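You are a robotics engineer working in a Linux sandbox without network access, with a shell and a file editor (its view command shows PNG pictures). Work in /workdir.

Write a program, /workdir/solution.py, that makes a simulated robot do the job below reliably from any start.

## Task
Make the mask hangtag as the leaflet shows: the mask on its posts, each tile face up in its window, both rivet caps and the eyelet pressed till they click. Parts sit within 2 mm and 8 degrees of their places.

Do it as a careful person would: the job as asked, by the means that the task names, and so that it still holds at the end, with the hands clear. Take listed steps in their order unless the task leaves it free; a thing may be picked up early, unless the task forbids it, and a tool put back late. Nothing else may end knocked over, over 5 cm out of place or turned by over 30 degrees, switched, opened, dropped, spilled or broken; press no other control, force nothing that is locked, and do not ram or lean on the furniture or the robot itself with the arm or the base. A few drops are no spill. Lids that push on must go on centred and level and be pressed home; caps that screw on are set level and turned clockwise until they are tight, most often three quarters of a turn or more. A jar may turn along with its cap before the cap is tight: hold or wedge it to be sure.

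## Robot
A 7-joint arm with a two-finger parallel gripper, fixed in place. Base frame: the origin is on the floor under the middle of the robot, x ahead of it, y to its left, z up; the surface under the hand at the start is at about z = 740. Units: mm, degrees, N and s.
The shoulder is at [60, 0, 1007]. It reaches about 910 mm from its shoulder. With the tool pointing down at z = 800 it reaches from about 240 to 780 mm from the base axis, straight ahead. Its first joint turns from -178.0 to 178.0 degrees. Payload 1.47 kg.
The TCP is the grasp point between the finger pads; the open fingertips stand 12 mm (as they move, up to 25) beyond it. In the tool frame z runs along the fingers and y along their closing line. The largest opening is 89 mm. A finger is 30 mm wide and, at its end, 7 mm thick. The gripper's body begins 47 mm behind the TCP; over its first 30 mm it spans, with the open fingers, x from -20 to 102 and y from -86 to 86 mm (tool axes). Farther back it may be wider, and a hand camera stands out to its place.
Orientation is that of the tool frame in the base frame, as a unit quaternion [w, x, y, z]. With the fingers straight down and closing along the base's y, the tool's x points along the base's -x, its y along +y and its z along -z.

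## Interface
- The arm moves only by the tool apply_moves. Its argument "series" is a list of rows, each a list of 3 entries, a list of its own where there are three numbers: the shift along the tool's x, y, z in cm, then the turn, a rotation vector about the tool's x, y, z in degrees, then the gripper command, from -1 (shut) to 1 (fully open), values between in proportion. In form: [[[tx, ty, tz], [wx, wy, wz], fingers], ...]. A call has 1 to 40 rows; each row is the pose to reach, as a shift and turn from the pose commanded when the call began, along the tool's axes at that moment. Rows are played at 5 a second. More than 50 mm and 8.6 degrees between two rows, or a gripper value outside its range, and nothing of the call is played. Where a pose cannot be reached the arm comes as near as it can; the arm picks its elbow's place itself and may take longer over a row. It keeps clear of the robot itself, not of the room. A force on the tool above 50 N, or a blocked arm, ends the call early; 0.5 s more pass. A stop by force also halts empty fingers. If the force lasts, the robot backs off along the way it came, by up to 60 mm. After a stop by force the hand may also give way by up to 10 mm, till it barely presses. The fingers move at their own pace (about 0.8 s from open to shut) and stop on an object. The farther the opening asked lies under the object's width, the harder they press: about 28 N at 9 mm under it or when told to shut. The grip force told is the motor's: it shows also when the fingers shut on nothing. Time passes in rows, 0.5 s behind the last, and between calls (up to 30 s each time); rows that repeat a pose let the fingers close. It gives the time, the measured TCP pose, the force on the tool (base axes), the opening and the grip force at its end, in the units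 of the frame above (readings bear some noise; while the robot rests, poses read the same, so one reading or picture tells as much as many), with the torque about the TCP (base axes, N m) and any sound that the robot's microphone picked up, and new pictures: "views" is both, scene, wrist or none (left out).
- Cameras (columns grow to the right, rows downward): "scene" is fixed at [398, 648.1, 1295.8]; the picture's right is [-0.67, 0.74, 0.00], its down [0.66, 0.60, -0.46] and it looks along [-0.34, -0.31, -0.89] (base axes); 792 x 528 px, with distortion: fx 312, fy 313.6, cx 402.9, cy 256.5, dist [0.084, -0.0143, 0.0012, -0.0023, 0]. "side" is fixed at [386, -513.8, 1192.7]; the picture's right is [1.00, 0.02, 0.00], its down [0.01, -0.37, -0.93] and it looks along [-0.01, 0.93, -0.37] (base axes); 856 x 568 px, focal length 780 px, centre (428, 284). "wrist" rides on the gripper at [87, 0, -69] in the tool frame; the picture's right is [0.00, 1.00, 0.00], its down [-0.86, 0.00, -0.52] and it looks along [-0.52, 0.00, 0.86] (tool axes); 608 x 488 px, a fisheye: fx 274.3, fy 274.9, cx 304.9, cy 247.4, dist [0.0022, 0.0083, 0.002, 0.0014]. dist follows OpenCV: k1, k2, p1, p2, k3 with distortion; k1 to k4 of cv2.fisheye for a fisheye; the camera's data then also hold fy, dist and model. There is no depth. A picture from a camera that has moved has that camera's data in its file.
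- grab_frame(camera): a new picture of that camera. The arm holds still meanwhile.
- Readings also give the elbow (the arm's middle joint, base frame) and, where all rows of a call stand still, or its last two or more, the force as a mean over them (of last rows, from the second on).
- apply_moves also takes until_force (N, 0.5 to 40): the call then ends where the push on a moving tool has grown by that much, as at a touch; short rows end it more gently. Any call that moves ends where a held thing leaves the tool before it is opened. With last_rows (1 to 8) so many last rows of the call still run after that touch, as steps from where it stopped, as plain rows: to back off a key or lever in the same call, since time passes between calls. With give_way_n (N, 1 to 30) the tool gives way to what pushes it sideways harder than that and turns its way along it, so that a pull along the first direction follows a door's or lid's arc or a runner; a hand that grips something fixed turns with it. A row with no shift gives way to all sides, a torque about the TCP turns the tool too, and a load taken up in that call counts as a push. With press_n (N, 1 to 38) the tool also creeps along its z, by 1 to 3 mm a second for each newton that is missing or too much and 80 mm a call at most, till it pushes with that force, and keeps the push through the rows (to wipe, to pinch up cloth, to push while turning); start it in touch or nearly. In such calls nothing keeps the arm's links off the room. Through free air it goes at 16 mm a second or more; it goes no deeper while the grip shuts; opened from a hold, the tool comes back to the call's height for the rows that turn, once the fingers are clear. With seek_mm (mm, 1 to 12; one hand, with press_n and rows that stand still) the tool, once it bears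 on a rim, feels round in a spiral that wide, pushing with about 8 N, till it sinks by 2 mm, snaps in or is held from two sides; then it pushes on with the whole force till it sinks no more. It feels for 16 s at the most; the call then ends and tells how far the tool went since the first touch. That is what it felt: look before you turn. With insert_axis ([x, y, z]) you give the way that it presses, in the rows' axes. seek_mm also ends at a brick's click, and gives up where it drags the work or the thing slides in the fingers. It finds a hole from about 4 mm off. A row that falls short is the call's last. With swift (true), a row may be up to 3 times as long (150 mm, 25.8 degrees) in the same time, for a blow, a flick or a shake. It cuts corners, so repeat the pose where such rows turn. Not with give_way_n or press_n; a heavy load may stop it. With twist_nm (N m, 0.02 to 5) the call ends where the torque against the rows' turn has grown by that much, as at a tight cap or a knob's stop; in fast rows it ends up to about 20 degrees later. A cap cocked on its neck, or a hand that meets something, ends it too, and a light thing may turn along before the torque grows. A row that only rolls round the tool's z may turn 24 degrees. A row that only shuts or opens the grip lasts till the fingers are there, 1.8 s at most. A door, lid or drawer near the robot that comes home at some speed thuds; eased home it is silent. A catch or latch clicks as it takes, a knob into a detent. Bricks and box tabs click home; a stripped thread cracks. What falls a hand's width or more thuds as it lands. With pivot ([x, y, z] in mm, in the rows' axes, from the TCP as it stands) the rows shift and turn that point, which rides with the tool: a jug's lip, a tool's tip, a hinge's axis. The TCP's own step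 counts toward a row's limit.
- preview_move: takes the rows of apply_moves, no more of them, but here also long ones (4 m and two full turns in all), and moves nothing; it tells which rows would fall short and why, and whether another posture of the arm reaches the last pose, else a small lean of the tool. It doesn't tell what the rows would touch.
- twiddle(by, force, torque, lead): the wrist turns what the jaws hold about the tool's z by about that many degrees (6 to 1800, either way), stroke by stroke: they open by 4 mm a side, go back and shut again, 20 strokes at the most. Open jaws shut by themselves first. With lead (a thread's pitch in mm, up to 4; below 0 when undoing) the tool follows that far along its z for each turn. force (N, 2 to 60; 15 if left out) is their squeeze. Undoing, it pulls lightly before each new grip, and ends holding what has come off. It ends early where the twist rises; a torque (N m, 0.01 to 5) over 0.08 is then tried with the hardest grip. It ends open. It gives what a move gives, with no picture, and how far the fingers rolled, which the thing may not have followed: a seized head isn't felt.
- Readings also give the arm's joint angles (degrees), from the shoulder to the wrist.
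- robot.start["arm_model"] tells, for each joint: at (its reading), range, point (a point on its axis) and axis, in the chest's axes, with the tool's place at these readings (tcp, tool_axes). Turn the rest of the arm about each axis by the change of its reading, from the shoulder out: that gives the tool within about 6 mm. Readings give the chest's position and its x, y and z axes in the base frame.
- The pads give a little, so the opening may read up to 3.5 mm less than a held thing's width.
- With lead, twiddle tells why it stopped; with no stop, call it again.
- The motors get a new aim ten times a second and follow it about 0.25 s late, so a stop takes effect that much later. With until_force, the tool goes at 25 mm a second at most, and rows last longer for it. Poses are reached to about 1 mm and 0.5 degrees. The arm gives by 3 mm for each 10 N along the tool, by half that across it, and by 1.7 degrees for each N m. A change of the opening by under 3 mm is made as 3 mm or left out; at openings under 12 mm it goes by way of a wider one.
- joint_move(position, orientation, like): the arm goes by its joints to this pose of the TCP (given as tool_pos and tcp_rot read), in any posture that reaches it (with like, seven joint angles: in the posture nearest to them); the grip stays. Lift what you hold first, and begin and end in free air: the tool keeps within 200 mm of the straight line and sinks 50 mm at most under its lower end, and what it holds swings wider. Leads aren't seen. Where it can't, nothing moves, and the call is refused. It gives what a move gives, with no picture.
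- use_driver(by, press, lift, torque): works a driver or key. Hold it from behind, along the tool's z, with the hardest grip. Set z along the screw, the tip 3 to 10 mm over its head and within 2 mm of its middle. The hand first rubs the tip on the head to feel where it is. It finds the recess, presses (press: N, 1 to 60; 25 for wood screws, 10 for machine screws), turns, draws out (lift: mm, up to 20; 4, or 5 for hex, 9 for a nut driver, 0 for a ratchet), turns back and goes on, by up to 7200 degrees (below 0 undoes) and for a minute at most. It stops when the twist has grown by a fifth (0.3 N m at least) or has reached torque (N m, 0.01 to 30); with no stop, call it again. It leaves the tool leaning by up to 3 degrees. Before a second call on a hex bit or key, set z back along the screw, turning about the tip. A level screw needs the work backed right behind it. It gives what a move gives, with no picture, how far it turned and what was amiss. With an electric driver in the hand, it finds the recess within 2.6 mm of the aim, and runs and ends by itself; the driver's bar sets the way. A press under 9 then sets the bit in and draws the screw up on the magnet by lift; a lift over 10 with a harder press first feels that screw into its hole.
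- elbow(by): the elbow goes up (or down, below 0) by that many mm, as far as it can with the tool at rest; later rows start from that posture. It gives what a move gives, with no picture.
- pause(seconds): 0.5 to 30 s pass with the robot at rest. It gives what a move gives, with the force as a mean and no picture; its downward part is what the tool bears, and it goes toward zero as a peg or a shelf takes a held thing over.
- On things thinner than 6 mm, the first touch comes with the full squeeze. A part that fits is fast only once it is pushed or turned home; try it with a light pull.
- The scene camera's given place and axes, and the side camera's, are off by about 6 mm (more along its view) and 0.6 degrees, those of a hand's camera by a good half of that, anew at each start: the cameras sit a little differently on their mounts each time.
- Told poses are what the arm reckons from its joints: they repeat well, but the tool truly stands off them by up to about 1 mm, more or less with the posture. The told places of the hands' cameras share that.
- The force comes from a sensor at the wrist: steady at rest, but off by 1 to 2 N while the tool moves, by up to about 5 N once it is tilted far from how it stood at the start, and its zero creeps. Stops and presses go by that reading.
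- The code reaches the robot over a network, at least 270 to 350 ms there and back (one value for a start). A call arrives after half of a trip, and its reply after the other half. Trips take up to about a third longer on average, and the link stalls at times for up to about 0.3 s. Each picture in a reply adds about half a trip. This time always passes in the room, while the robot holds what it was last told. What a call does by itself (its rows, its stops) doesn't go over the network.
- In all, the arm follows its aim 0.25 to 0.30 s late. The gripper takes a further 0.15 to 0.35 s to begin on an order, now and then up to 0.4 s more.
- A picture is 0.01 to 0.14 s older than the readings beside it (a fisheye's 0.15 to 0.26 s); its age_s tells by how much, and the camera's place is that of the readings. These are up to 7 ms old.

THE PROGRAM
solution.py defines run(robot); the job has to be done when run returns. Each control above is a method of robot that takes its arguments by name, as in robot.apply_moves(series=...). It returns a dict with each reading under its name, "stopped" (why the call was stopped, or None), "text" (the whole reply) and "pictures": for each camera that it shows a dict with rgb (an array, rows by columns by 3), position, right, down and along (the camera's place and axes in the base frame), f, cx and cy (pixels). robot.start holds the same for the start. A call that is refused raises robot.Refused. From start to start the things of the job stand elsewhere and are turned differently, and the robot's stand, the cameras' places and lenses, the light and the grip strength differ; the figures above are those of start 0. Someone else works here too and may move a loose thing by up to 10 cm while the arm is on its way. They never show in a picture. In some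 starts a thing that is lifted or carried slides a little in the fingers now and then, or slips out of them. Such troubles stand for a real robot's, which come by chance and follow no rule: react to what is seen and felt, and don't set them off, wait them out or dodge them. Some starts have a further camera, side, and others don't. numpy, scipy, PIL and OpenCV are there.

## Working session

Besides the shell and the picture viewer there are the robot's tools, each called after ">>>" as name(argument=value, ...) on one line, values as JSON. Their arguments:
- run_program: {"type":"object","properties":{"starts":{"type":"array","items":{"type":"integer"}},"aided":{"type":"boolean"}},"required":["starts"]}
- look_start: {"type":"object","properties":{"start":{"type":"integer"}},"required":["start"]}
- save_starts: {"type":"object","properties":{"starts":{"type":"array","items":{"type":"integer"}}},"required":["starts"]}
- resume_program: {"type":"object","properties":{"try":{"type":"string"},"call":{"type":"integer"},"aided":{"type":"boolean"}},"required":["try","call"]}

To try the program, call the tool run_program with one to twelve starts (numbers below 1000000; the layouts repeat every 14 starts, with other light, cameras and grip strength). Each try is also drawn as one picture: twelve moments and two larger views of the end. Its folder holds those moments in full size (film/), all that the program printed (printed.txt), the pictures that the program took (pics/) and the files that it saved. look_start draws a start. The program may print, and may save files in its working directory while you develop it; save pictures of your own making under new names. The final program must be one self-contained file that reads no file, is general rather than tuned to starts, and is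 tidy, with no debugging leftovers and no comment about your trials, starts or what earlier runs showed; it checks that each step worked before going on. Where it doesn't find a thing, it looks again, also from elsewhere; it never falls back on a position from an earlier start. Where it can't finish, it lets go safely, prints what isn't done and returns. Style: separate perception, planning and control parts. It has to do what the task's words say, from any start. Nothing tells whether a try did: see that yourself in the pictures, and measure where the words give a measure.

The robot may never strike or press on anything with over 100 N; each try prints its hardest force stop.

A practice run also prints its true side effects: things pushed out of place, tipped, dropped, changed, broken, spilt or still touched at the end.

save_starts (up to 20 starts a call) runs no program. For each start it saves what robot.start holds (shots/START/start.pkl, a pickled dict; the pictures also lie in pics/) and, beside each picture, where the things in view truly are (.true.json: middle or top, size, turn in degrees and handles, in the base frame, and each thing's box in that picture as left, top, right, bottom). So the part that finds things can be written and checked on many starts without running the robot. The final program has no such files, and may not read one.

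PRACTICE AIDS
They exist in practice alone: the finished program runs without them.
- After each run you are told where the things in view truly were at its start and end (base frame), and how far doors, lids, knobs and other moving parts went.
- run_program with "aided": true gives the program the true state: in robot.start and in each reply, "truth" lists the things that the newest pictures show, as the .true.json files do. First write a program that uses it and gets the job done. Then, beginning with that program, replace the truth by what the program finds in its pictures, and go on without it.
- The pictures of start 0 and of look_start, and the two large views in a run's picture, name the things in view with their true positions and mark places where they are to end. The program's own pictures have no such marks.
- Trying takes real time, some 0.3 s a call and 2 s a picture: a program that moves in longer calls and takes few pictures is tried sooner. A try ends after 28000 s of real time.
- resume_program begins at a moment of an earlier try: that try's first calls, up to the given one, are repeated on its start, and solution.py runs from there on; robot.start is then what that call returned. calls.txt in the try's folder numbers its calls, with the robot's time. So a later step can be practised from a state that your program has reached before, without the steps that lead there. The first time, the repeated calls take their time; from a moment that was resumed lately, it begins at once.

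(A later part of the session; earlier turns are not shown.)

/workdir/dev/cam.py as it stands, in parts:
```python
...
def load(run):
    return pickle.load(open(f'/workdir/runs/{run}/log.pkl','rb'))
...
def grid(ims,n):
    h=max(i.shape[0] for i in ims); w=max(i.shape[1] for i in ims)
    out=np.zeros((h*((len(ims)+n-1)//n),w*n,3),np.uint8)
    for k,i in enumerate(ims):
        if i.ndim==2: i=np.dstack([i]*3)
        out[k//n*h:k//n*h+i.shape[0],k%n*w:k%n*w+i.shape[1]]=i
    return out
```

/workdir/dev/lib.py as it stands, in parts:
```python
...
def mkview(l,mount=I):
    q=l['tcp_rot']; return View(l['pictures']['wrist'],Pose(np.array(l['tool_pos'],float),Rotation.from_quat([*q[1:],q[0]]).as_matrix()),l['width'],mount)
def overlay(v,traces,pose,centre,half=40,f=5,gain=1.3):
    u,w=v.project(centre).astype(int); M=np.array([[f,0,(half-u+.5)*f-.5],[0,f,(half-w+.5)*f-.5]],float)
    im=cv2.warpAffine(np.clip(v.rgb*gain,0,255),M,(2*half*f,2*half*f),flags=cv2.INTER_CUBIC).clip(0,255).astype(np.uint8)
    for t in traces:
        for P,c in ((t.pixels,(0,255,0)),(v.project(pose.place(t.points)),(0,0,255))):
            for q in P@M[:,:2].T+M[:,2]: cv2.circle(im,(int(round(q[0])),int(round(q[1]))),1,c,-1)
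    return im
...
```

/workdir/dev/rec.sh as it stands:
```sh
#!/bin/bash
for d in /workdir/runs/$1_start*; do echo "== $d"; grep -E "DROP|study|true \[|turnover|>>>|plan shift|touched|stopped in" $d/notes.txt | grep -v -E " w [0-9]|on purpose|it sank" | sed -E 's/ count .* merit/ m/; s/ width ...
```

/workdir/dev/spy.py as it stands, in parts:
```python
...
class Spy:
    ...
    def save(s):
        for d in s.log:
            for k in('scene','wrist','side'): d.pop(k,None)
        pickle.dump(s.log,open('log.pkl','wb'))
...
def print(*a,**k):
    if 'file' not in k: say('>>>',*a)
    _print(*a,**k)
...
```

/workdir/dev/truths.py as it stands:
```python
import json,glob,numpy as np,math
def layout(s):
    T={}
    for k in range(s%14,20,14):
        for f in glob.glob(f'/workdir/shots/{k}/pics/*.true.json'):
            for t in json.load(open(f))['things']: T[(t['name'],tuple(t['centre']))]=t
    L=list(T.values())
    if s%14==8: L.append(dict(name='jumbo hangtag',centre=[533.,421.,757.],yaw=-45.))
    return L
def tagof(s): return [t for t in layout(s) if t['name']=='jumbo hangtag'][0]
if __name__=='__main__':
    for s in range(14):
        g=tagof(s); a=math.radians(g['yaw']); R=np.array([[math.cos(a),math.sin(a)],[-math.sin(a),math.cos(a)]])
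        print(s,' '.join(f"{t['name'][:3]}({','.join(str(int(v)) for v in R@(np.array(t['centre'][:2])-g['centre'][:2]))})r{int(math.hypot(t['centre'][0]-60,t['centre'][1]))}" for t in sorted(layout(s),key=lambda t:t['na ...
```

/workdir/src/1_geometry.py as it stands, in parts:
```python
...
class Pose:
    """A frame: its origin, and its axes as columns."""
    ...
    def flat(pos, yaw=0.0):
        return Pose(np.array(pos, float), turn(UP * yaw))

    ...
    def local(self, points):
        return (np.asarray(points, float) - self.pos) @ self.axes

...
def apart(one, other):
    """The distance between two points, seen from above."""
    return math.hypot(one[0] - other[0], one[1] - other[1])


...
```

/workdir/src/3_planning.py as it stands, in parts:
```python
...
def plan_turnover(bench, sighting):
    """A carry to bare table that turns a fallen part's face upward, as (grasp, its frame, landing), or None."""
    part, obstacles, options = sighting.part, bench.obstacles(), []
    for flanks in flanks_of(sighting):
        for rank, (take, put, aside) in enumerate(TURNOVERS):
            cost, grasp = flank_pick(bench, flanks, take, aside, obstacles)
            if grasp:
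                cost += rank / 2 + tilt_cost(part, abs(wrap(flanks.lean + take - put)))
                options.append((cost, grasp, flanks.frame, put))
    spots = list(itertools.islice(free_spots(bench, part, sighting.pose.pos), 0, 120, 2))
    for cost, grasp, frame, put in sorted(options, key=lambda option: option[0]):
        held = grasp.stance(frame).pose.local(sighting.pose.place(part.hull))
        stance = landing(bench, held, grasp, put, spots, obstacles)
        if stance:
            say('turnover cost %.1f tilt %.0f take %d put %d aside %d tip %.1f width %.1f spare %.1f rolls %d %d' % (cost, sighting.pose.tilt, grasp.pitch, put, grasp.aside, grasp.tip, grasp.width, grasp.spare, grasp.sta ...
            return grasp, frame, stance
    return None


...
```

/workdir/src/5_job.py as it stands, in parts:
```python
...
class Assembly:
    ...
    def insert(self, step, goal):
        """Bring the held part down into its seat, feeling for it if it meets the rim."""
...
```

>>> run_program(starts=[63,64,65,66], aided=true)

```text
start 63: the program ran to its end; ended at 3020 s after 937 calls; force stops 0; side effects: none; picture: runs/021_start63/film.png
truly, at the start (base frame, mm): chipboard mask middle [389.0, 545.0, 756.0], turned -45.0 degrees; round tile middle [702.0, 133.0, 745.0], turned -45.0 degrees; square tile middle [527.0, 213.0, 745.0], turned 113.0 degrees; oval tile middle [603.0, 77.0, 745.0], turned 116.0 degrees; oblong tile middle [357.0, 385.0, 745.0], turned 26.0 degrees; arched tile middle [757.0, 260.0, 745.0], turned -174.0 degrees; triangular tile middle [628.0, 300.0, 745.0], turned -11.0 degrees; rivet cap middle [403.0, 459.0, 745.0], turned 146.0 degrees; rivet cap middle [261.0, 472.0, 745.0], turned 73.0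 degrees; eyelet middle [290.0, 593.0, 745.0], turned -54.0 degrees; jumbo hangtag middle [498.0, 386.0, 757.0], turned -45.0 degrees
truly, at the end (base frame, mm): chipboard mask middle [455.0, 369.0, 757.0], turned -45.0 degrees; round tile middle [563.0, 400.0, 757.0], turned -49.0 degrees; square tile middle [543.0, 380.0, 757.0], turned -135.0 degrees; oval tile middle [523.0, 360.0, 757.0], turned 135.0 degrees; oblong tile middle [503.0, 341.0, 757.0], turned -45.0 degrees; arched tile middle [484.0, 321.0, 757.0], turned -46.0 degrees; triangular tile middle [464.0, 299.0, 757.0], turned -165.0 degrees; rivet cap middle [443.0, 418.0, 754.0], turned 150.0 degrees; rivet cap middle [432.0, 347.0, 764.0], turned 51.0 degrees; eyelet middle [562.0, 448.0, 755.0], turned -152.0 degrees; jumbo hangtag middle [499.0, 385.0, 757.0], turned -45.0 degrees; hangtag leaflet middle [630.0, 602.0, 873.0], turned -47.0 degrees
upper rivet cap: dropped on purpose
upper rivet cap: the fingers closed to 0 mm, not to 12 mm
upper rivet cap: the fingers closed to 0 mm, not to 13 mm
upper rivet cap: the fingers closed to 0 mm, not to 13 mm
upper rivet cap: the fingers closed to 0 mm, not to 13 mm
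upper rivet cap: the fingers closed to 0 mm, not to 13 mm
upper rivet cap: the fingers closed to 0 mm, not to 13 mm
upper rivet cap: the fingers closed to 0 mm, not to 13 mm
upper rivet cap: the fingers closed to 0 mm, not to 13 mm
upper rivet cap: the fingers closed to 0 mm, not to 13 mm
upper rivet cap: the fingers closed to 0 mm, not to 13 mm
upper rivet cap: the fingers closed to 0 mm, not to 13 mm
upper rivet cap: there is no way to take it where it lies
upper rivet cap: the fingers closed to 0 mm, not to 13 mm
upper rivet cap: the fingers closed to 0 mm, not to 13 mm
upper rivet cap: it slipped
STUCK the upper rivet cap could not be fitted
lower rivet cap: dropped on purpose
lower rivet cap: dropped on purpose
lower rivet cap: the fingers closed to 0 mm, not to 13 mm
lower rivet cap: the fingers closed to 0 mm, not to 13 mm
round tile: dropped on purpose
round tile: dropped on purpose
oval tile: it slipped
oval tile: dropped on purpose
square tile: dropped on purpose
square tile: dropped on purpose
triangular tile: dropped on purpose
triangular tile: the fingers closed to 11 mm, not to 25 mm
triangular tile: dropped on purpose
arched tile: dropped on purpose
arched tile: dropped on purpose
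oblong tile: dropped on purpose
oblong tile: dropped on purpose
oblong tile: it slipped
eyelet: dropped on purpose
eyelet: it slipped
The hangtag is complete.

start 64: the program ran to its end; ended at 3297 s after 1031 calls; force stops 0; side effects: none; picture: runs/021_start64/film.png
truly, at the start (base frame, mm): chipboard mask middle [424.0, 578.0, 756.0], turned -22.0 degrees; round tile middle [647.0, 273.0, 745.0], turned 8.0 degrees; square tile middle [711.0, 259.0, 745.0], turned -17.0 degrees; oval tile middle [547.0, 238.0, 745.0], turned -127.0 degrees; oblong tile middle [383.0, 452.0, 745.0], turned 8.0 degrees; arched tile middle [515.0, 550.0, 745.0], turned -125.0 degrees; triangular tile middle [604.0, 219.0, 745.0], turned 122.0 degrees; rivet cap middle [368.0, 361.0, 745.0], turned -132.0 degrees; rivet cap middle [343.0, 608.0, 745.0], turned 57.0 degrees; eyelet middle [241.0, 551.0, 745.0], turned -105.0 degrees
truly, at the end (base frame, mm): chipboard mask middle [490.0, 405.0, 757.0], turned -45.0 degrees; round tile middle [598.0, 436.0, 757.0], turned 105.0 degrees; square tile middle [789.0, 214.0, 745.0], turned 102.0 degrees; oval tile middle [582.0, 346.0, 748.0], turned -156.0 degrees; oblong tile middle [539.0, 377.0, 757.0], turned -45.0 degrees; arched tile middle [520.0, 357.0, 757.0], turned -45.0 degrees; triangular tile middle [500.0, 334.0, 757.0], turned -165.0 degrees; rivet cap middle [511.0, 426.0, 764.0], turned -147.0 degrees; rivet cap middle [467.0, 382.0, 764.0], turned 156.0 degrees; eyelet middle [597.0, 484.0, 755.0], turned -148.0 degrees; jumbo hangtag middle [534.0, 421.0, 757.0], turned -45.0 degrees; hangtag leaflet middle [650.0, 718.0, 873.0], turned -54.0 degrees
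upper rivet cap: dropped on purpose
upper rivet cap: dropped on purpose
lower rivet cap: dropped on purpose
lower rivet cap: dropped on purpose
round tile: dropped on purpose
round tile: dropped on purpose
oval tile: dropped on purpose
oval tile: dropped on purpose
oval tile: there is no way to take it where it lies
oval tile: there is no way to take it where it lies
oval tile: there is no way to take it where it lies
oval tile: there is no way to take it where it lies
oval tile: there is no way to take it where it lies
oval tile: there is no way to take it where it lies
oval tile: there is no way to take it where it lies
oval tile: there is no way to take it where it lies
oval tile: there is no way to take it where it lies
oval tile: there is no way to take it where it lies
oval tile: there is no way to take it where it lies
oval tile: there is no way to take it where it lies
oval tile: there is no way to take it where it lies
STUCK the oval tile could not be fitted
square tile: dropped on purpose
square tile: there is no way to take it where it lies
square tile: there is no way to take it where it lies
square tile: there is no way to take it where it lies
square tile: there is no way to take it where it lies
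square tile: there is no way to take it where it lies
square tile: there is no way to take it where it lies
square tile: there is no way to take it where it lies
square tile: there is no way to take it where it lies
square tile: there is no way to take it where it lies
square tile: there is no way to take it where it lies
square tile: there is no way to take it where it lies
square tile: there is no way to take it where it lies
square tile: there is no way to take it where it lies
square tile: there is no way to take it where it lies
square tile: there is no way to take it where it lies
STUCK the square tile could not be fitted
triangular tile: dropped on purpose
triangular tile: dropped on purpose
arched tile: dropped on purpose
arched tile: dropped on purpose
oblong tile: dropped on purpose
oblong tile: dropped on purpose
eyelet: dropped on purpose
The hangtag is complete.

start 65: the program ran to its end; ended at 2681 s after 819 calls; force stops 0; side effects: none; picture: runs/021_start65/film.png
truly, at the start (base frame, mm): chipboard mask middle [380.0, 617.0, 756.0], turned -47.0 degrees; round tile middle [373.0, 319.0, 745.0], turned -56.0 degrees; square tile middle [274.0, 403.0, 745.0], turned -81.0 degrees; oval tile middle [567.0, 227.0, 745.0], turned 63.0 degrees; oblong tile middle [559.0, 110.0, 745.0], turned -133.0 degrees; arched tile middle [653.0, 323.0, 745.0], turned 5.0 degrees; triangular tile middle [493.0, 288.0, 745.0], turned -173.0 degrees; rivet cap middle [262.0, 696.0, 745.0], turned -153.0 degrees; rivet cap middle [291.0, 488.0, 745.0], turned 165.0 degrees; eyelet middle [238.0, 455.0, 745.0], turned -41.0 degrees
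truly, at the end (base frame, mm): chipboard mask middle [453.0, 441.0, 757.0], turned -45.0 degrees; round tile middle [562.0, 471.0, 757.0], turned 95.0 degrees; square tile middle [542.0, 451.0, 757.0], turned -45.0 degrees; oval tile middle [523.0, 432.0, 757.0], turned -46.0 degrees; oblong tile middle [503.0, 412.0, 757.0], turned -45.0 degrees; arched tile middle [483.0, 392.0, 757.0], turned -45.0 degrees; triangular tile middle [461.0, 373.0, 757.0], turned 76.0 degrees; rivet cap middle [431.0, 418.0, 764.0], turned -27.0 degrees; rivet cap middle [474.0, 462.0, 765.0], turned -155.0 degrees; eyelet middle [583.0, 365.0, 745.0], turned 102.0 degrees; jumbo hangtag middle [498.0, 456.0, 757.0], turned -45.0 degrees; hangtag leaflet middle [771.0, 603.0, 873.0], turned -54.0 degrees; blue ring middle [849.0, 57.0, 749.0], turned -45.0 degrees; spacer middle [781.0, 4.0, 744.0], turned -45.0 degrees; green ring middle [912.0, 121.0, 749.0], turned -45.0 degrees
upper rivet cap: dropped on purpose
upper rivet cap: dropped on purpose
lower rivet cap: dropped on purpose
lower rivet cap: dropped on purpose
round tile: dropped on purpose
round tile: dropped on purpose
oval tile: dropped on purpose
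oval tile: the fingers came down on something
oval tile: dropped on purpose
square tile: dropped on purpose
square tile: dropped on purpose
triangular tile: dropped on purpose
triangular tile: dropped on purpose
arched tile: dropped on purpose
arched tile: dropped on purpose
oblong tile: dropped on purpose
oblong tile: dropped on purpose
eyelet: dropped on purpose
eyelet: the fingers closed to 0 mm, not to 9 mm
eyelet: it slipped
eyelet: the fingers closed to 0 mm, not to 9 mm
eyelet: the fingers closed to 0 mm, not to 9 mm
STUCK the eyelet could not be fitted
The hangtag is complete.

start 66: the program ran to its end; ended at 1879 s after 614 calls; force stops 0; side effects: none; picture: runs/021_start66/film.png
truly, at the start (base frame, mm): chipboard mask middle [389.0, 615.0, 756.0], turned -45.0 degrees; round tile middle [392.0, 499.0, 745.0], turned -38.0 degrees; square tile middle [669.0, 248.0, 745.0], turned -142.0 degrees; oval tile middle [352.0, 341.0, 745.0], turned -116.0 degrees; oblong tile middle [553.0, 158.0, 745.0], turned 145.0 degrees; arched tile middle [799.0, 315.0, 745.0], turned -150.0 degrees; triangular tile middle [588.0, 280.0, 745.0], turned -93.0 degrees; rivet cap middle [463.0, 260.0, 745.0], turned -30.0 degrees; rivet cap middle [308.0, 502.0, 745.0], turned 171.0 degrees; eyelet middle [282.0, 455.0, 745.0], turned -73.0 degrees; jumbo hangtag middle [498.0, 456.0, 757.0], turned -45.0 degrees; spacer middle [781.0, 4.0, 744.0], turned -45.0 degrees
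truly, at the end (base frame, mm): chipboard mask middle [455.0, 441.0, 757.0], turned -45.0 degrees; round tile middle [563.0, 472.0, 757.0], turned 98.0 degrees; square tile middle [543.0, 452.0, 757.0], turned -45.0 degrees; oval tile middle [523.0, 433.0, 757.0], turned -45.0 degrees; oblong tile middle [504.0, 413.0, 757.0], turned 136.0 degrees; arched tile middle [484.0, 393.0, 757.0], turned -46.0 degrees; triangular tile middle [461.0, 373.0, 757.0], turned 75.0 degrees; rivet cap middle [432.0, 418.0, 764.0], turned 76.0 degrees; rivet cap middle [475.0, 462.0, 764.0], turned 116.0 degrees; eyelet middle [561.0, 520.0, 755.0], turned 146.0 degrees; jumbo hangtag middle [498.0, 457.0, 757.0], turned -45.0 degrees; hangtag leaflet middle [702.0, 659.0, 873.0], turned -38.0 degrees
upper rivet cap: dropped on purpose
upper rivet cap: the fingers closed to 0 mm, not to 12 mm
upper rivet cap: the fingers closed to 0 mm, not to 12 mm
upper rivet cap: dropped on purpose
lower rivet cap: dropped on purpose
lower rivet cap: dropped on purpose
round tile: dropped on purpose
round tile: the fingers closed to 0 mm, not to 21 mm
round tile: dropped on purpose
oval tile: dropped on purpose
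oval tile: dropped on purpose
square tile: dropped on purpose
square tile: the fingers came down on something
square tile: the fingers came down on something
square tile: the fingers came down on something
square tile: the fingers came down on something
square tile: dropped on purpose
triangular tile: dropped on purpose
triangular tile: dropped on purpose
arched tile: dropped on purpose
arched tile: dropped on purpose
oblong tile: dropped on purpose
eyelet: dropped on purpose
The hangtag is complete.
```

```bash
cd /workdir; dev/rec.sh 021 | sed -E 's/ tile//g; s/study //g; s/turnover cost/TO/g; s/ take / /g; s/ put / /g; s/ aside / /g; s/;  TRUE tilt /\//g; s/ \[[-0-9. ]*\] tilt/ t/g; s/\[[-0-9. ]*\]//g' | cut -c1-600
```

```text
== /workdir/runs/021_start63
36 DROP tag  -42; rivet cap t 9 m 77/0; plan shift cost 6.1 grip 315 pitch 0 tip 6.5 spare 14.0 rolls -59 78 ; >>> upper rivet cap: the fingers closed to 0 mm, not to 12 mm; rivet cap t 48 m 49/0; TO 70.1 tilt 48 0 -45 -10 tip 9.3 r -51 -76 ; >>> upper rivet cap: the fingers closed to 0 mm, not to 13 mm; rivet cap t 49 m 53/0; TO 70.8 tilt 49 0 -45 -10 tip 9.3 r -55 -76 ; >>> upper rivet cap: the fingers closed to 0 mm, not to 13 mm; rivet cap t 53 m 61/0; TO 70.9 tilt 53 0 -45 -10 tip 9.3 r -105 -76 ; >>> upper rivet cap: the fingers closed to 0 mm, not to 13 mm; rivet cap t 53 m 59/0; turn
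265 DROP table  -51; rivet cap t 2 m 129/0
285 DROP seat  0; rivet cap t 179 m 159/0/180; TO 44.1 tilt 179 30 -62 9 tip 0.3 r 51 77 ; rivet cap t 81 m 56/0/90; TO 103.4 tilt 81 0 0 -10 tip 9.3 r -11 -73 ; >>> lower rivet cap: the fingers closed to 0 mm, not to 13 mm; rivet cap t 90 m 127/0/90; TO 6.6 tilt 90 0 -60 -10 tip 0.3 r 75 76 ; rivet cap t 51 m 48/0; TO 71.0 tilt 51 0 -45 -10 tip 9.3 r -62 -76 ; >>> lower rivet cap: the fingers closed to 0 mm, not to 13 mm; rivet cap t 2 m 126/0
386 DROP seat  0; round t 21 m 317/20; TO 2.1 tilt 21 0 -25 -8 tip 3.7 r -69 -75 ; round t 0 m 354/0
426 DROP tag  -36; round t 0 m 279/0;     ['stopped in row 19: the held thing left the tool; >>> oval: it slipped; oval t 39 m 226/37; TO 3.6 tilt 39 0 -45 -10 tip 6.3 r 96 -75 ; oval t 0 m 235/0
490 DROP tag  -44; oval t 0 m 224/0; plan shift cost 10.0 grip 270 pitch 8 tip 1.5 spare 14.0 rolls 18 -31 
531 DROP table  -50; square t 0 m 294/0
551 DROP way  0; square t 0 m 318/0; TO 0.5 tilt 0 0 0 -10 tip 4.3 r -82 -73 ; square t 0 m 344/0
593 DROP tag  -40; triangular t 90 m 130/90; TO 76.2 tilt 90 0 -60 -10 tip 4.3 r -117 -76 ; >>> triangular: the fingers closed to 11 mm, not to 25 mm; triangular t 1 m 273/0; plan shift cost 6.0 grip 240 pitch 0 tip 7.5 spare 14.0 rolls -4 -31 
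633 DROP seat  0; triangular t 12 m 287/12; TO 1.5 tilt 12 0 0 0 tip 3.4 r -60 -74 ; triangular t 0 m 311/0; plan shift cost 15.2 grip 0 pitch -20 tip 1.5 spare 14.0 rolls 15 -21 
689 DROP tag  -22; arched t 0 m 304/0; TO 1.0 tilt 0 0 0 10 tip 0.3 r 71 -77 ; arched t 0 m 317/0
722 DROP seat  0; arched t 1 m 261/0
756 DROP tag  -28; oblong t 1 m 221/0
774 DROP table  -57; oblong t 166 m 59/180; TO 40.0 tilt 166 16 -62 -5 tip 0.9 r 69 77 ; oblong t 94 m 63/90; TO 6.1 tilt 94 0 -60 -10 tip 0.9 r 74 -76 ; oblong t 0 m 226/0;     ['stopped in row 8: the held thing left the tool; >>> oblong: it slipped; oblong t 0 m 240/0
854 DROP table  -62; eyelet t 179 m 163/180; TO 46.9 tilt 179 30 -62 9 tip 0.3 r 74 -77 ; eyelet t 179 m 157/180; TO 47.4 tilt 179 30 -62 9 tip 0.3 r -61 -77 ;     ['stopped in row 10: the held thing left the tool; >>> eyelet: it slipped; eyelet t 45 m 122/46; TO 8.4 tilt 45 0 -45 -10 tip 0.3 r 141 -75 ; eyelet t 1 m 177/0; >>> The hangtag is complete.;

== /workdir/runs/021_start64
34 DROP table  -57; rivet cap t 91 m 125/90/0; TO 7.5 tilt 91 0 -60 -10 tip 0.3 r -114 -76 ; rivet cap t 2 m 124/0
68 DROP way  0; rivet cap t 2 m 126/0
101 DROP seat  0; rivet cap t 27 m 115/0/31; TO 4.6 tilt 27 0 -25 -8 tip 3.3 r 121 75 ; rivet cap t 1 m 128/0
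144 DROP way  0; rivet cap t 1 m 111/0
174 DROP tag  -29; round t 21 m 317/21; TO 2.2 tilt 21 0 -25 -8 tip 3.7 r -11 -75 ; round t 0 m 349/0
208 DROP way  0; round t 0 m 338/0
242 DROP seat  0; oval t 12 m 255/13; TO 2.2 tilt 12 0 0 0 tip 3.9 r 0 -75 ; oval t 0 m 234/0
279 DROP way  0; oval t 90 m 102/90; >>> oval: there is no way to it where it lies; oval t 89 m 115/90; >>> oval: there is no way to it where it lies; oval t 88 m 118/90; >>> oval: there is no way to it where it lies; oval t 89 m 117/90; >>> oval: there is no way to it where it lies; oval t 89 m 107/90; >>> oval: there is no way to it where it lies; oval t 89 m 108/90; >>> oval: there is no way to it where it lies; oval t 89 m 113/90; >>> oval: there is no way to it where it lies; stu
512 DROP table  -51; square t 178 m 159/180; >>> square: there is no way to it where it lies; square t 178 m 159/180; >>> square: there is no way to it where it lies; square t 178 m 160/180; >>> square: there is no way to it where it lies; square t 178 m 164/180; >>> square: there is no way to it where it lies; square t 178 m 157/180; >>> square: there is no way to it where it lies; square t 178 m 158/180; >>> square: there is no way to it where it lies; square t 178 m 162/180; >>> square:
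770 DROP way  0; triangular t 0 m 304/0
788 DROP way  0; triangular t 0 m 277/0
821 DROP seat  0; arched t 0 m 256/0
842 DROP way  0; arched t 179 m 142/180; TO 41.4 tilt 179 16 -62 -5 tip 0.3 r -8 -76 ; arched t 90 m 153/90; TO 7.5 tilt 90 0 -60 -10 tip 0.8 r -73 -76 ; arched t 0 m 310/0
909 DROP table  -45; oblong t 91 m 82/90; TO 5.7 tilt 91 0 -60 -10 tip 8.3 r 64 -76 ; oblong t 0 m 224/0
947 DROP seat  0; oblong t 1 m 267/0
981 DROP way  -6; eyelet t 1 m 146/0; TO 21.2 tilt 0 0 0 0 tip 7.3 r 60 -75 ; eyelet t 0 m 171/0; >>> The hangtag is complete.;

== /workdir/runs/021_start65
34 DROP way  0; rivet cap t 2 m 131/0
52 DROP seat  0
70 DROP seat  -6; rivet cap t 180 m 151/180/0; TO 43.9 tilt 180 30 -62 9 tip 0.3 r 50 77 ; rivet cap t 91 m 127/90; TO 6.6 tilt 91 0 -60 -10 tip 0.3 r 73 76 ; rivet cap t 1 m 132/0
132 DROP tag  -20; rivet cap t 3 m 109/0
162 DROP table  -57; round t 90 m 146/90; TO 6.7 tilt 90 0 -60 -10 tip 0.6 r -56 -75 ; round t 0 m 354/0
197 DROP way  0; round t 0 m 357/0
228 DROP tag  -33; oval t 90 m 122/90; TO 12.9 tilt 90 0 -60 -10 tip 0.3 r -37 -75 ; touched at ; >>> oval: the fingers came down on something; oval t 91 m 108/90; TO 12.4 tilt 91 0 -60 -10 tip 0.4 r -39 -75 ; touched at ; oval t 1 m 246/0
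273 DROP tag  -34; oval t 1 m 236/0
306 DROP tag  -43; square t 0 m 307/0
325 DROP table  -51; square t 179 m 144/180; TO 44.7 tilt 179 16 -62 -5 tip 0.3 r -105 -76 ; square t 90 m 156/90; TO 5.5 tilt 90 0 -60 -10 tip 0.9 r -72 -75 ; square t 0 m 326/0
387 DROP tag  -30; triangular t 0 m 251/0
405 DROP tag  -20; triangular t 0 m 286/0
433 DROP seat  0; arched t 14 m 238/14; TO 2.5 tilt 14 0 0 10 tip 10.3 r -3 -76 ; arched t 0 m 304/0
468 DROP tag  -21; arched t 0 m 251/0; plan shift cost 6.3 grip 270 pitch 0 tip 7.5 spare 14.0 rolls -66 -56 
503 DROP way  0; oblong t 0 m 261/0
523 DROP way  0; oblong t 0 m 266/0
554 DROP table  -52; eyelet t 179 m 166/180; TO 46.8 tilt 179 30 -62 9 tip 0.3 r 89 -77 ; >>> eyelet: the fingers closed to 0 mm, not to 9 mm; eyelet t 179 m 180; TO 47.0 tilt 179 30 -62 9 tip 0.3 r 79 -77 ; eyelet t 179 m 154/180; TO 47.0 tilt 179 30 -62 9 tip 0.3 r 66 -77 ;     ['stopped in row 7: the held thing left the tool; >>> eyelet: it slipped; eyelet t 180 m 169/180; TO 47.2 tilt 180 30 -62 9 tip 0.3 r 81 -77 ; eyelet t 180 m 179/180; TO 47.2 tilt 180 30 -62 9 tip 0.3 r 86 -77 ; eyelet t 180 m 164/180; 

== /workdir/runs/021_start66
34 DROP way  0; rivet cap t 2 m 94/0; plan shift cost 6.1 grip 135 pitch 0 tip 6.5 spare 14.0 rolls 76 63 ; >>> upper rivet cap: the fingers closed to 0 mm, not to 12 mm; rivet cap t 4 m 93/0; plan shift cost 6.1 grip 150 pitch 0 tip 6.5 spare 14.0 rolls 75 68 ; >>> upper rivet cap: the fingers closed to 0 mm, not to 12 mm; rivet cap t 9 m 78/0
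84 DROP table  -51; rivet cap t 7 m 112/0
126 DROP tag  -40; rivet cap t 5 m 79/0
146 DROP table  -55; rivet cap t 3 m 108/0
178 DROP tag  -38; round t 0 m 357/0; >>> round: the fingers closed to 0 mm, not to 21 mm; round t 0 m 356/0
215 DROP seat  0
228 DROP way  0; oval t 0 m 222/0
246 DROP way  0; oval t 89 m 38/90; TO 8.1 tilt 89 0 -60 -10 tip 0.3 r -113 75 ; oval t 0 m 225/0
297 DROP way  0; square t 90 m 96/90; TO 7.1 tilt 90 0 -60 -10 tip 0.3 r 82 -75 ; touched at ; >>> square: the fingers came down on something; square t 90 m 117/90; TO 7.0 tilt 90 0 -60 -10 tip 0.3 r 81 -75 ; touched at ; >>> square: the fingers came down on something; square t 90 m 116/90; TO 7.1 tilt 90 0 -60 -10 tip 0.3 r 82 -75 ; touched at ; >>> square: the fingers came down on something; square t 91 m 134/90; TO 7.3 tilt 91 0 -60 -10 tip 0.3 r 82 -75 ; touched at ; >>> square: the fingers came down on so
389 DROP tag  -44; square t 0 m 320/0; plan shift cost 16.1 grip 270 pitch -8 tip 1.5 spare 5.5 rolls -62 -31 
428 DROP way  0; triangular t 0 m 314/0
447 DROP way  0; triangular t 0 m 305/0; plan shift cost 16.7 grip 0 pitch -26 tip 1.5 spare 14.0 rolls -7 -19 
484 DROP seat  0; arched t 15 m 223/14; TO 2.3 tilt 15 0 0 -10 tip 3.4 r 3 -74 ; arched t 0 m 319/0
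521 DROP tag  -23; arched t 16 m 257/16; TO 2.1 tilt 16 0 0 0 tip 4.3 r 70 -75 ; arched t 0 m 311/0
566 DROP seat  0
577 DROP way  -6; eyelet t 0 m 170/0; >>> The hangtag is complete.;
```

```bash
cd /workdir && grep -E "^(5[2-9]|6[0-4]) " runs/021_start65/notes.txt | cut -c1-140 | head; grep -E "^(17[8-9]|18[0-9]|19[0-9]) " runs/021_start66/notes.txt | grep -v -E "suspect|search" | cut -c1-140 | head -8;  grep -E "^(29[7-9]|3[01][0-9]) " runs/021_start66/notes.txt | grep -v -E "suspect|search" | cut -c1-160 | head -6; cat > dev/show.py <<'E'
import sys; sys.path.insert(0,'dev')
from lib import *
ims=[]; half=int(sys.argv[1]); n=int(sys.argv[2])
for a in sys.argv[3:]:
    r,k,name=a.split(':'); k=int(k); L=load(r); mp,ma,tp,ty=L[0]['cal']; m=Pose(mp,ma); tag=Pose.flat(tp,ty)
    k=[int(l.split()[0]) for l in open('runs/%s/notes.txt'%r) if ' study '+name in l and int(l.split()[0])>=k][0]
    V=[mkview(l,m) for l in L[k-8:k+1] if l['pictures']][-4:]; t=min([t for t in L[k]['truth'] if name in t['name']],key=lambda t:apart(t['centre'],L[k]['tool_pos'])); c=np.array(t['centre'],float)
    print(r,k,c,'tag',tag.local(c),'tilt',t['tilt'])
    ims+=[overlay(v,[],None,c,half,max(1,150//half)) for v in V[:n]]
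save('show.png',grid(ims,4))
E
python3 dev/show.py 50 4 021_start63:60:rivet 021_start64:280:oval 021_start66:298:square 021_start66:179:round
```

```text
52 DROP seat [475.9 459.1 807.7] 0
52 >>> upper rivet cap: dropped on purpose
57 seated? upper rivet cap [-0.9 -1.  -0. ] yaw -0.0 tilt 0.0 26 0.54
59     ['heard: snap'] 0.0
59 top touch [ 0.2 -0.1  1.3]
60 ===== lower rivet cap
62 plan seat cost 2.5 grip 210 pitch -6 tip 2.0 spare 14.0 rolls 43 33 [261.7 696.2 740.7] [431.7 417.1 759.5]
178 DROP tag [530.7 425.5 806. ] -38
178 >>> round tile: dropped on purpose
187 study round tile [597.5 397.  745.5] tilt 0 count 511 share 1.00 merit 357
187   true [598.0, 397.0, 745.0] tilt 0 yaw 92.0 | seen yaw 3
187 plan seat cost 0.0 grip 135 pitch 0 tip 5.5 spare 14.0 rolls 78 73 [597.5 397.  740. ] [562.1 471.  751.4]
194 >>> round tile: the fingers closed to 0 mm, not to 21 mm
297 DROP way [569.6 409.6 806. ] 0
297 >>> square tile: dropped on purpose
304 study square tile [540.  385.2 749.7] tilt 90 count 212 share 0.55 merit 96
304   true [541.0, 385.0, 749.0] tilt 90 yaw 45.0 | seen yaw 46
304 turnover cost 7.1 tilt 90 take 0 put -60 aside -10 tip 0.3 width 19.1 spare 14.0 rolls 82 -75 [540.  385.2 740.1] [564.4 343.1 766.3]
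310 touched at [0.3 0.4 7.8]
021_start63 66 [443. 418. 754.] tag [-62.24 -17.06  -1.1 ] tilt 0
021_start64 288 [582. 346. 748.] tag [ 87.09 -18.64  -6.9 ] tilt 90
021_start66 304 [541. 385. 749.] tag [ 81.42 -19.44  -5.8 ] tilt 90
021_start66 187 [598. 397. 745.] tag [113.   29.5  -9.8] tilt 0
```

View /workdir/v/show.png

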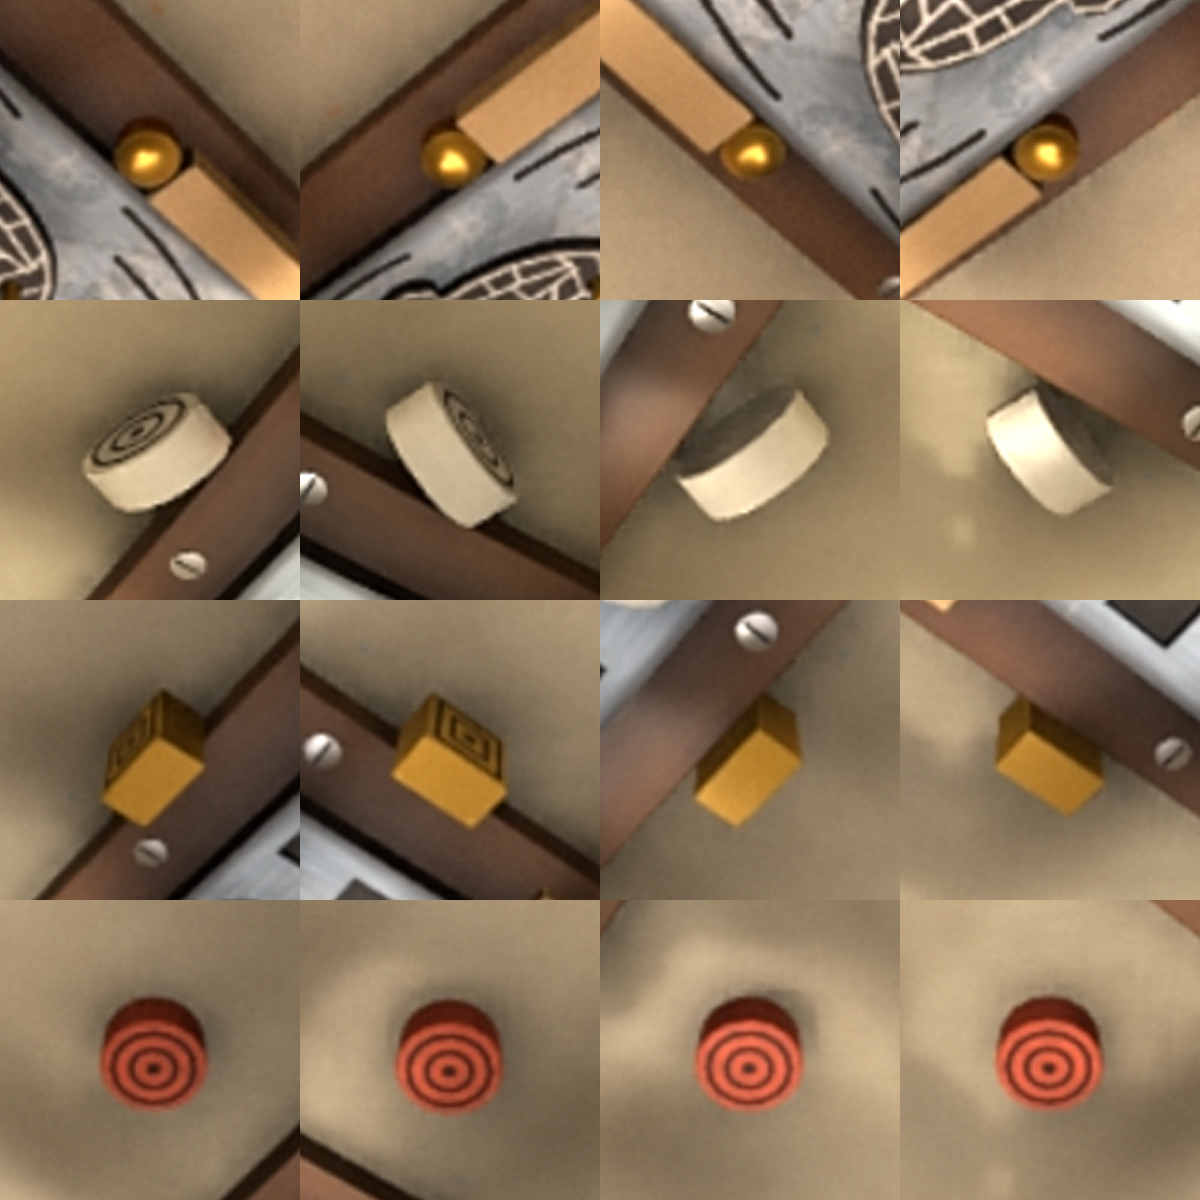

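```bash
cd /workdir; ls; wc -l src/*.py; cat build.sh; ls dev
```

```text
__pycache__
build.sh
dev
pics
runs
shots
solution.py
src
src_old
start0
v
  345 src/1_geometry.py
  657 src/2_perception.py
  347 src/3_planning.py
  150 src/4_control.py
  327 src/5_job.py
 1826 total
#!/bin/bash
cd /workdir
if [ "$1" = final ]; then cat src/*.py | grep -v '#DBG' > solution.py; else cat src/*.py dev/spy.py $2 > solution.py; fi
python3 -m py_compile solution.py && wc -l solution.py
ba.py
base.py
cam.py
e1.py
e2.py
e3.py
e4.py
e5.py
e6.py
e7.py
e8.py
e9.py
ed.py
f1.py
f10.py
f2.py
f3.py
f4.py
f5.py
f6.py
f7.py
f8.py
f9.py
lib.py
rec.sh
show.py
spy.py
summary.py
t1.py
t10.py
t11.py
t12.py
t13.py
t2.py
t3.py
t4.py
t5.py
t6.py
t7.py
t8.py
t9.py
truths.py
```

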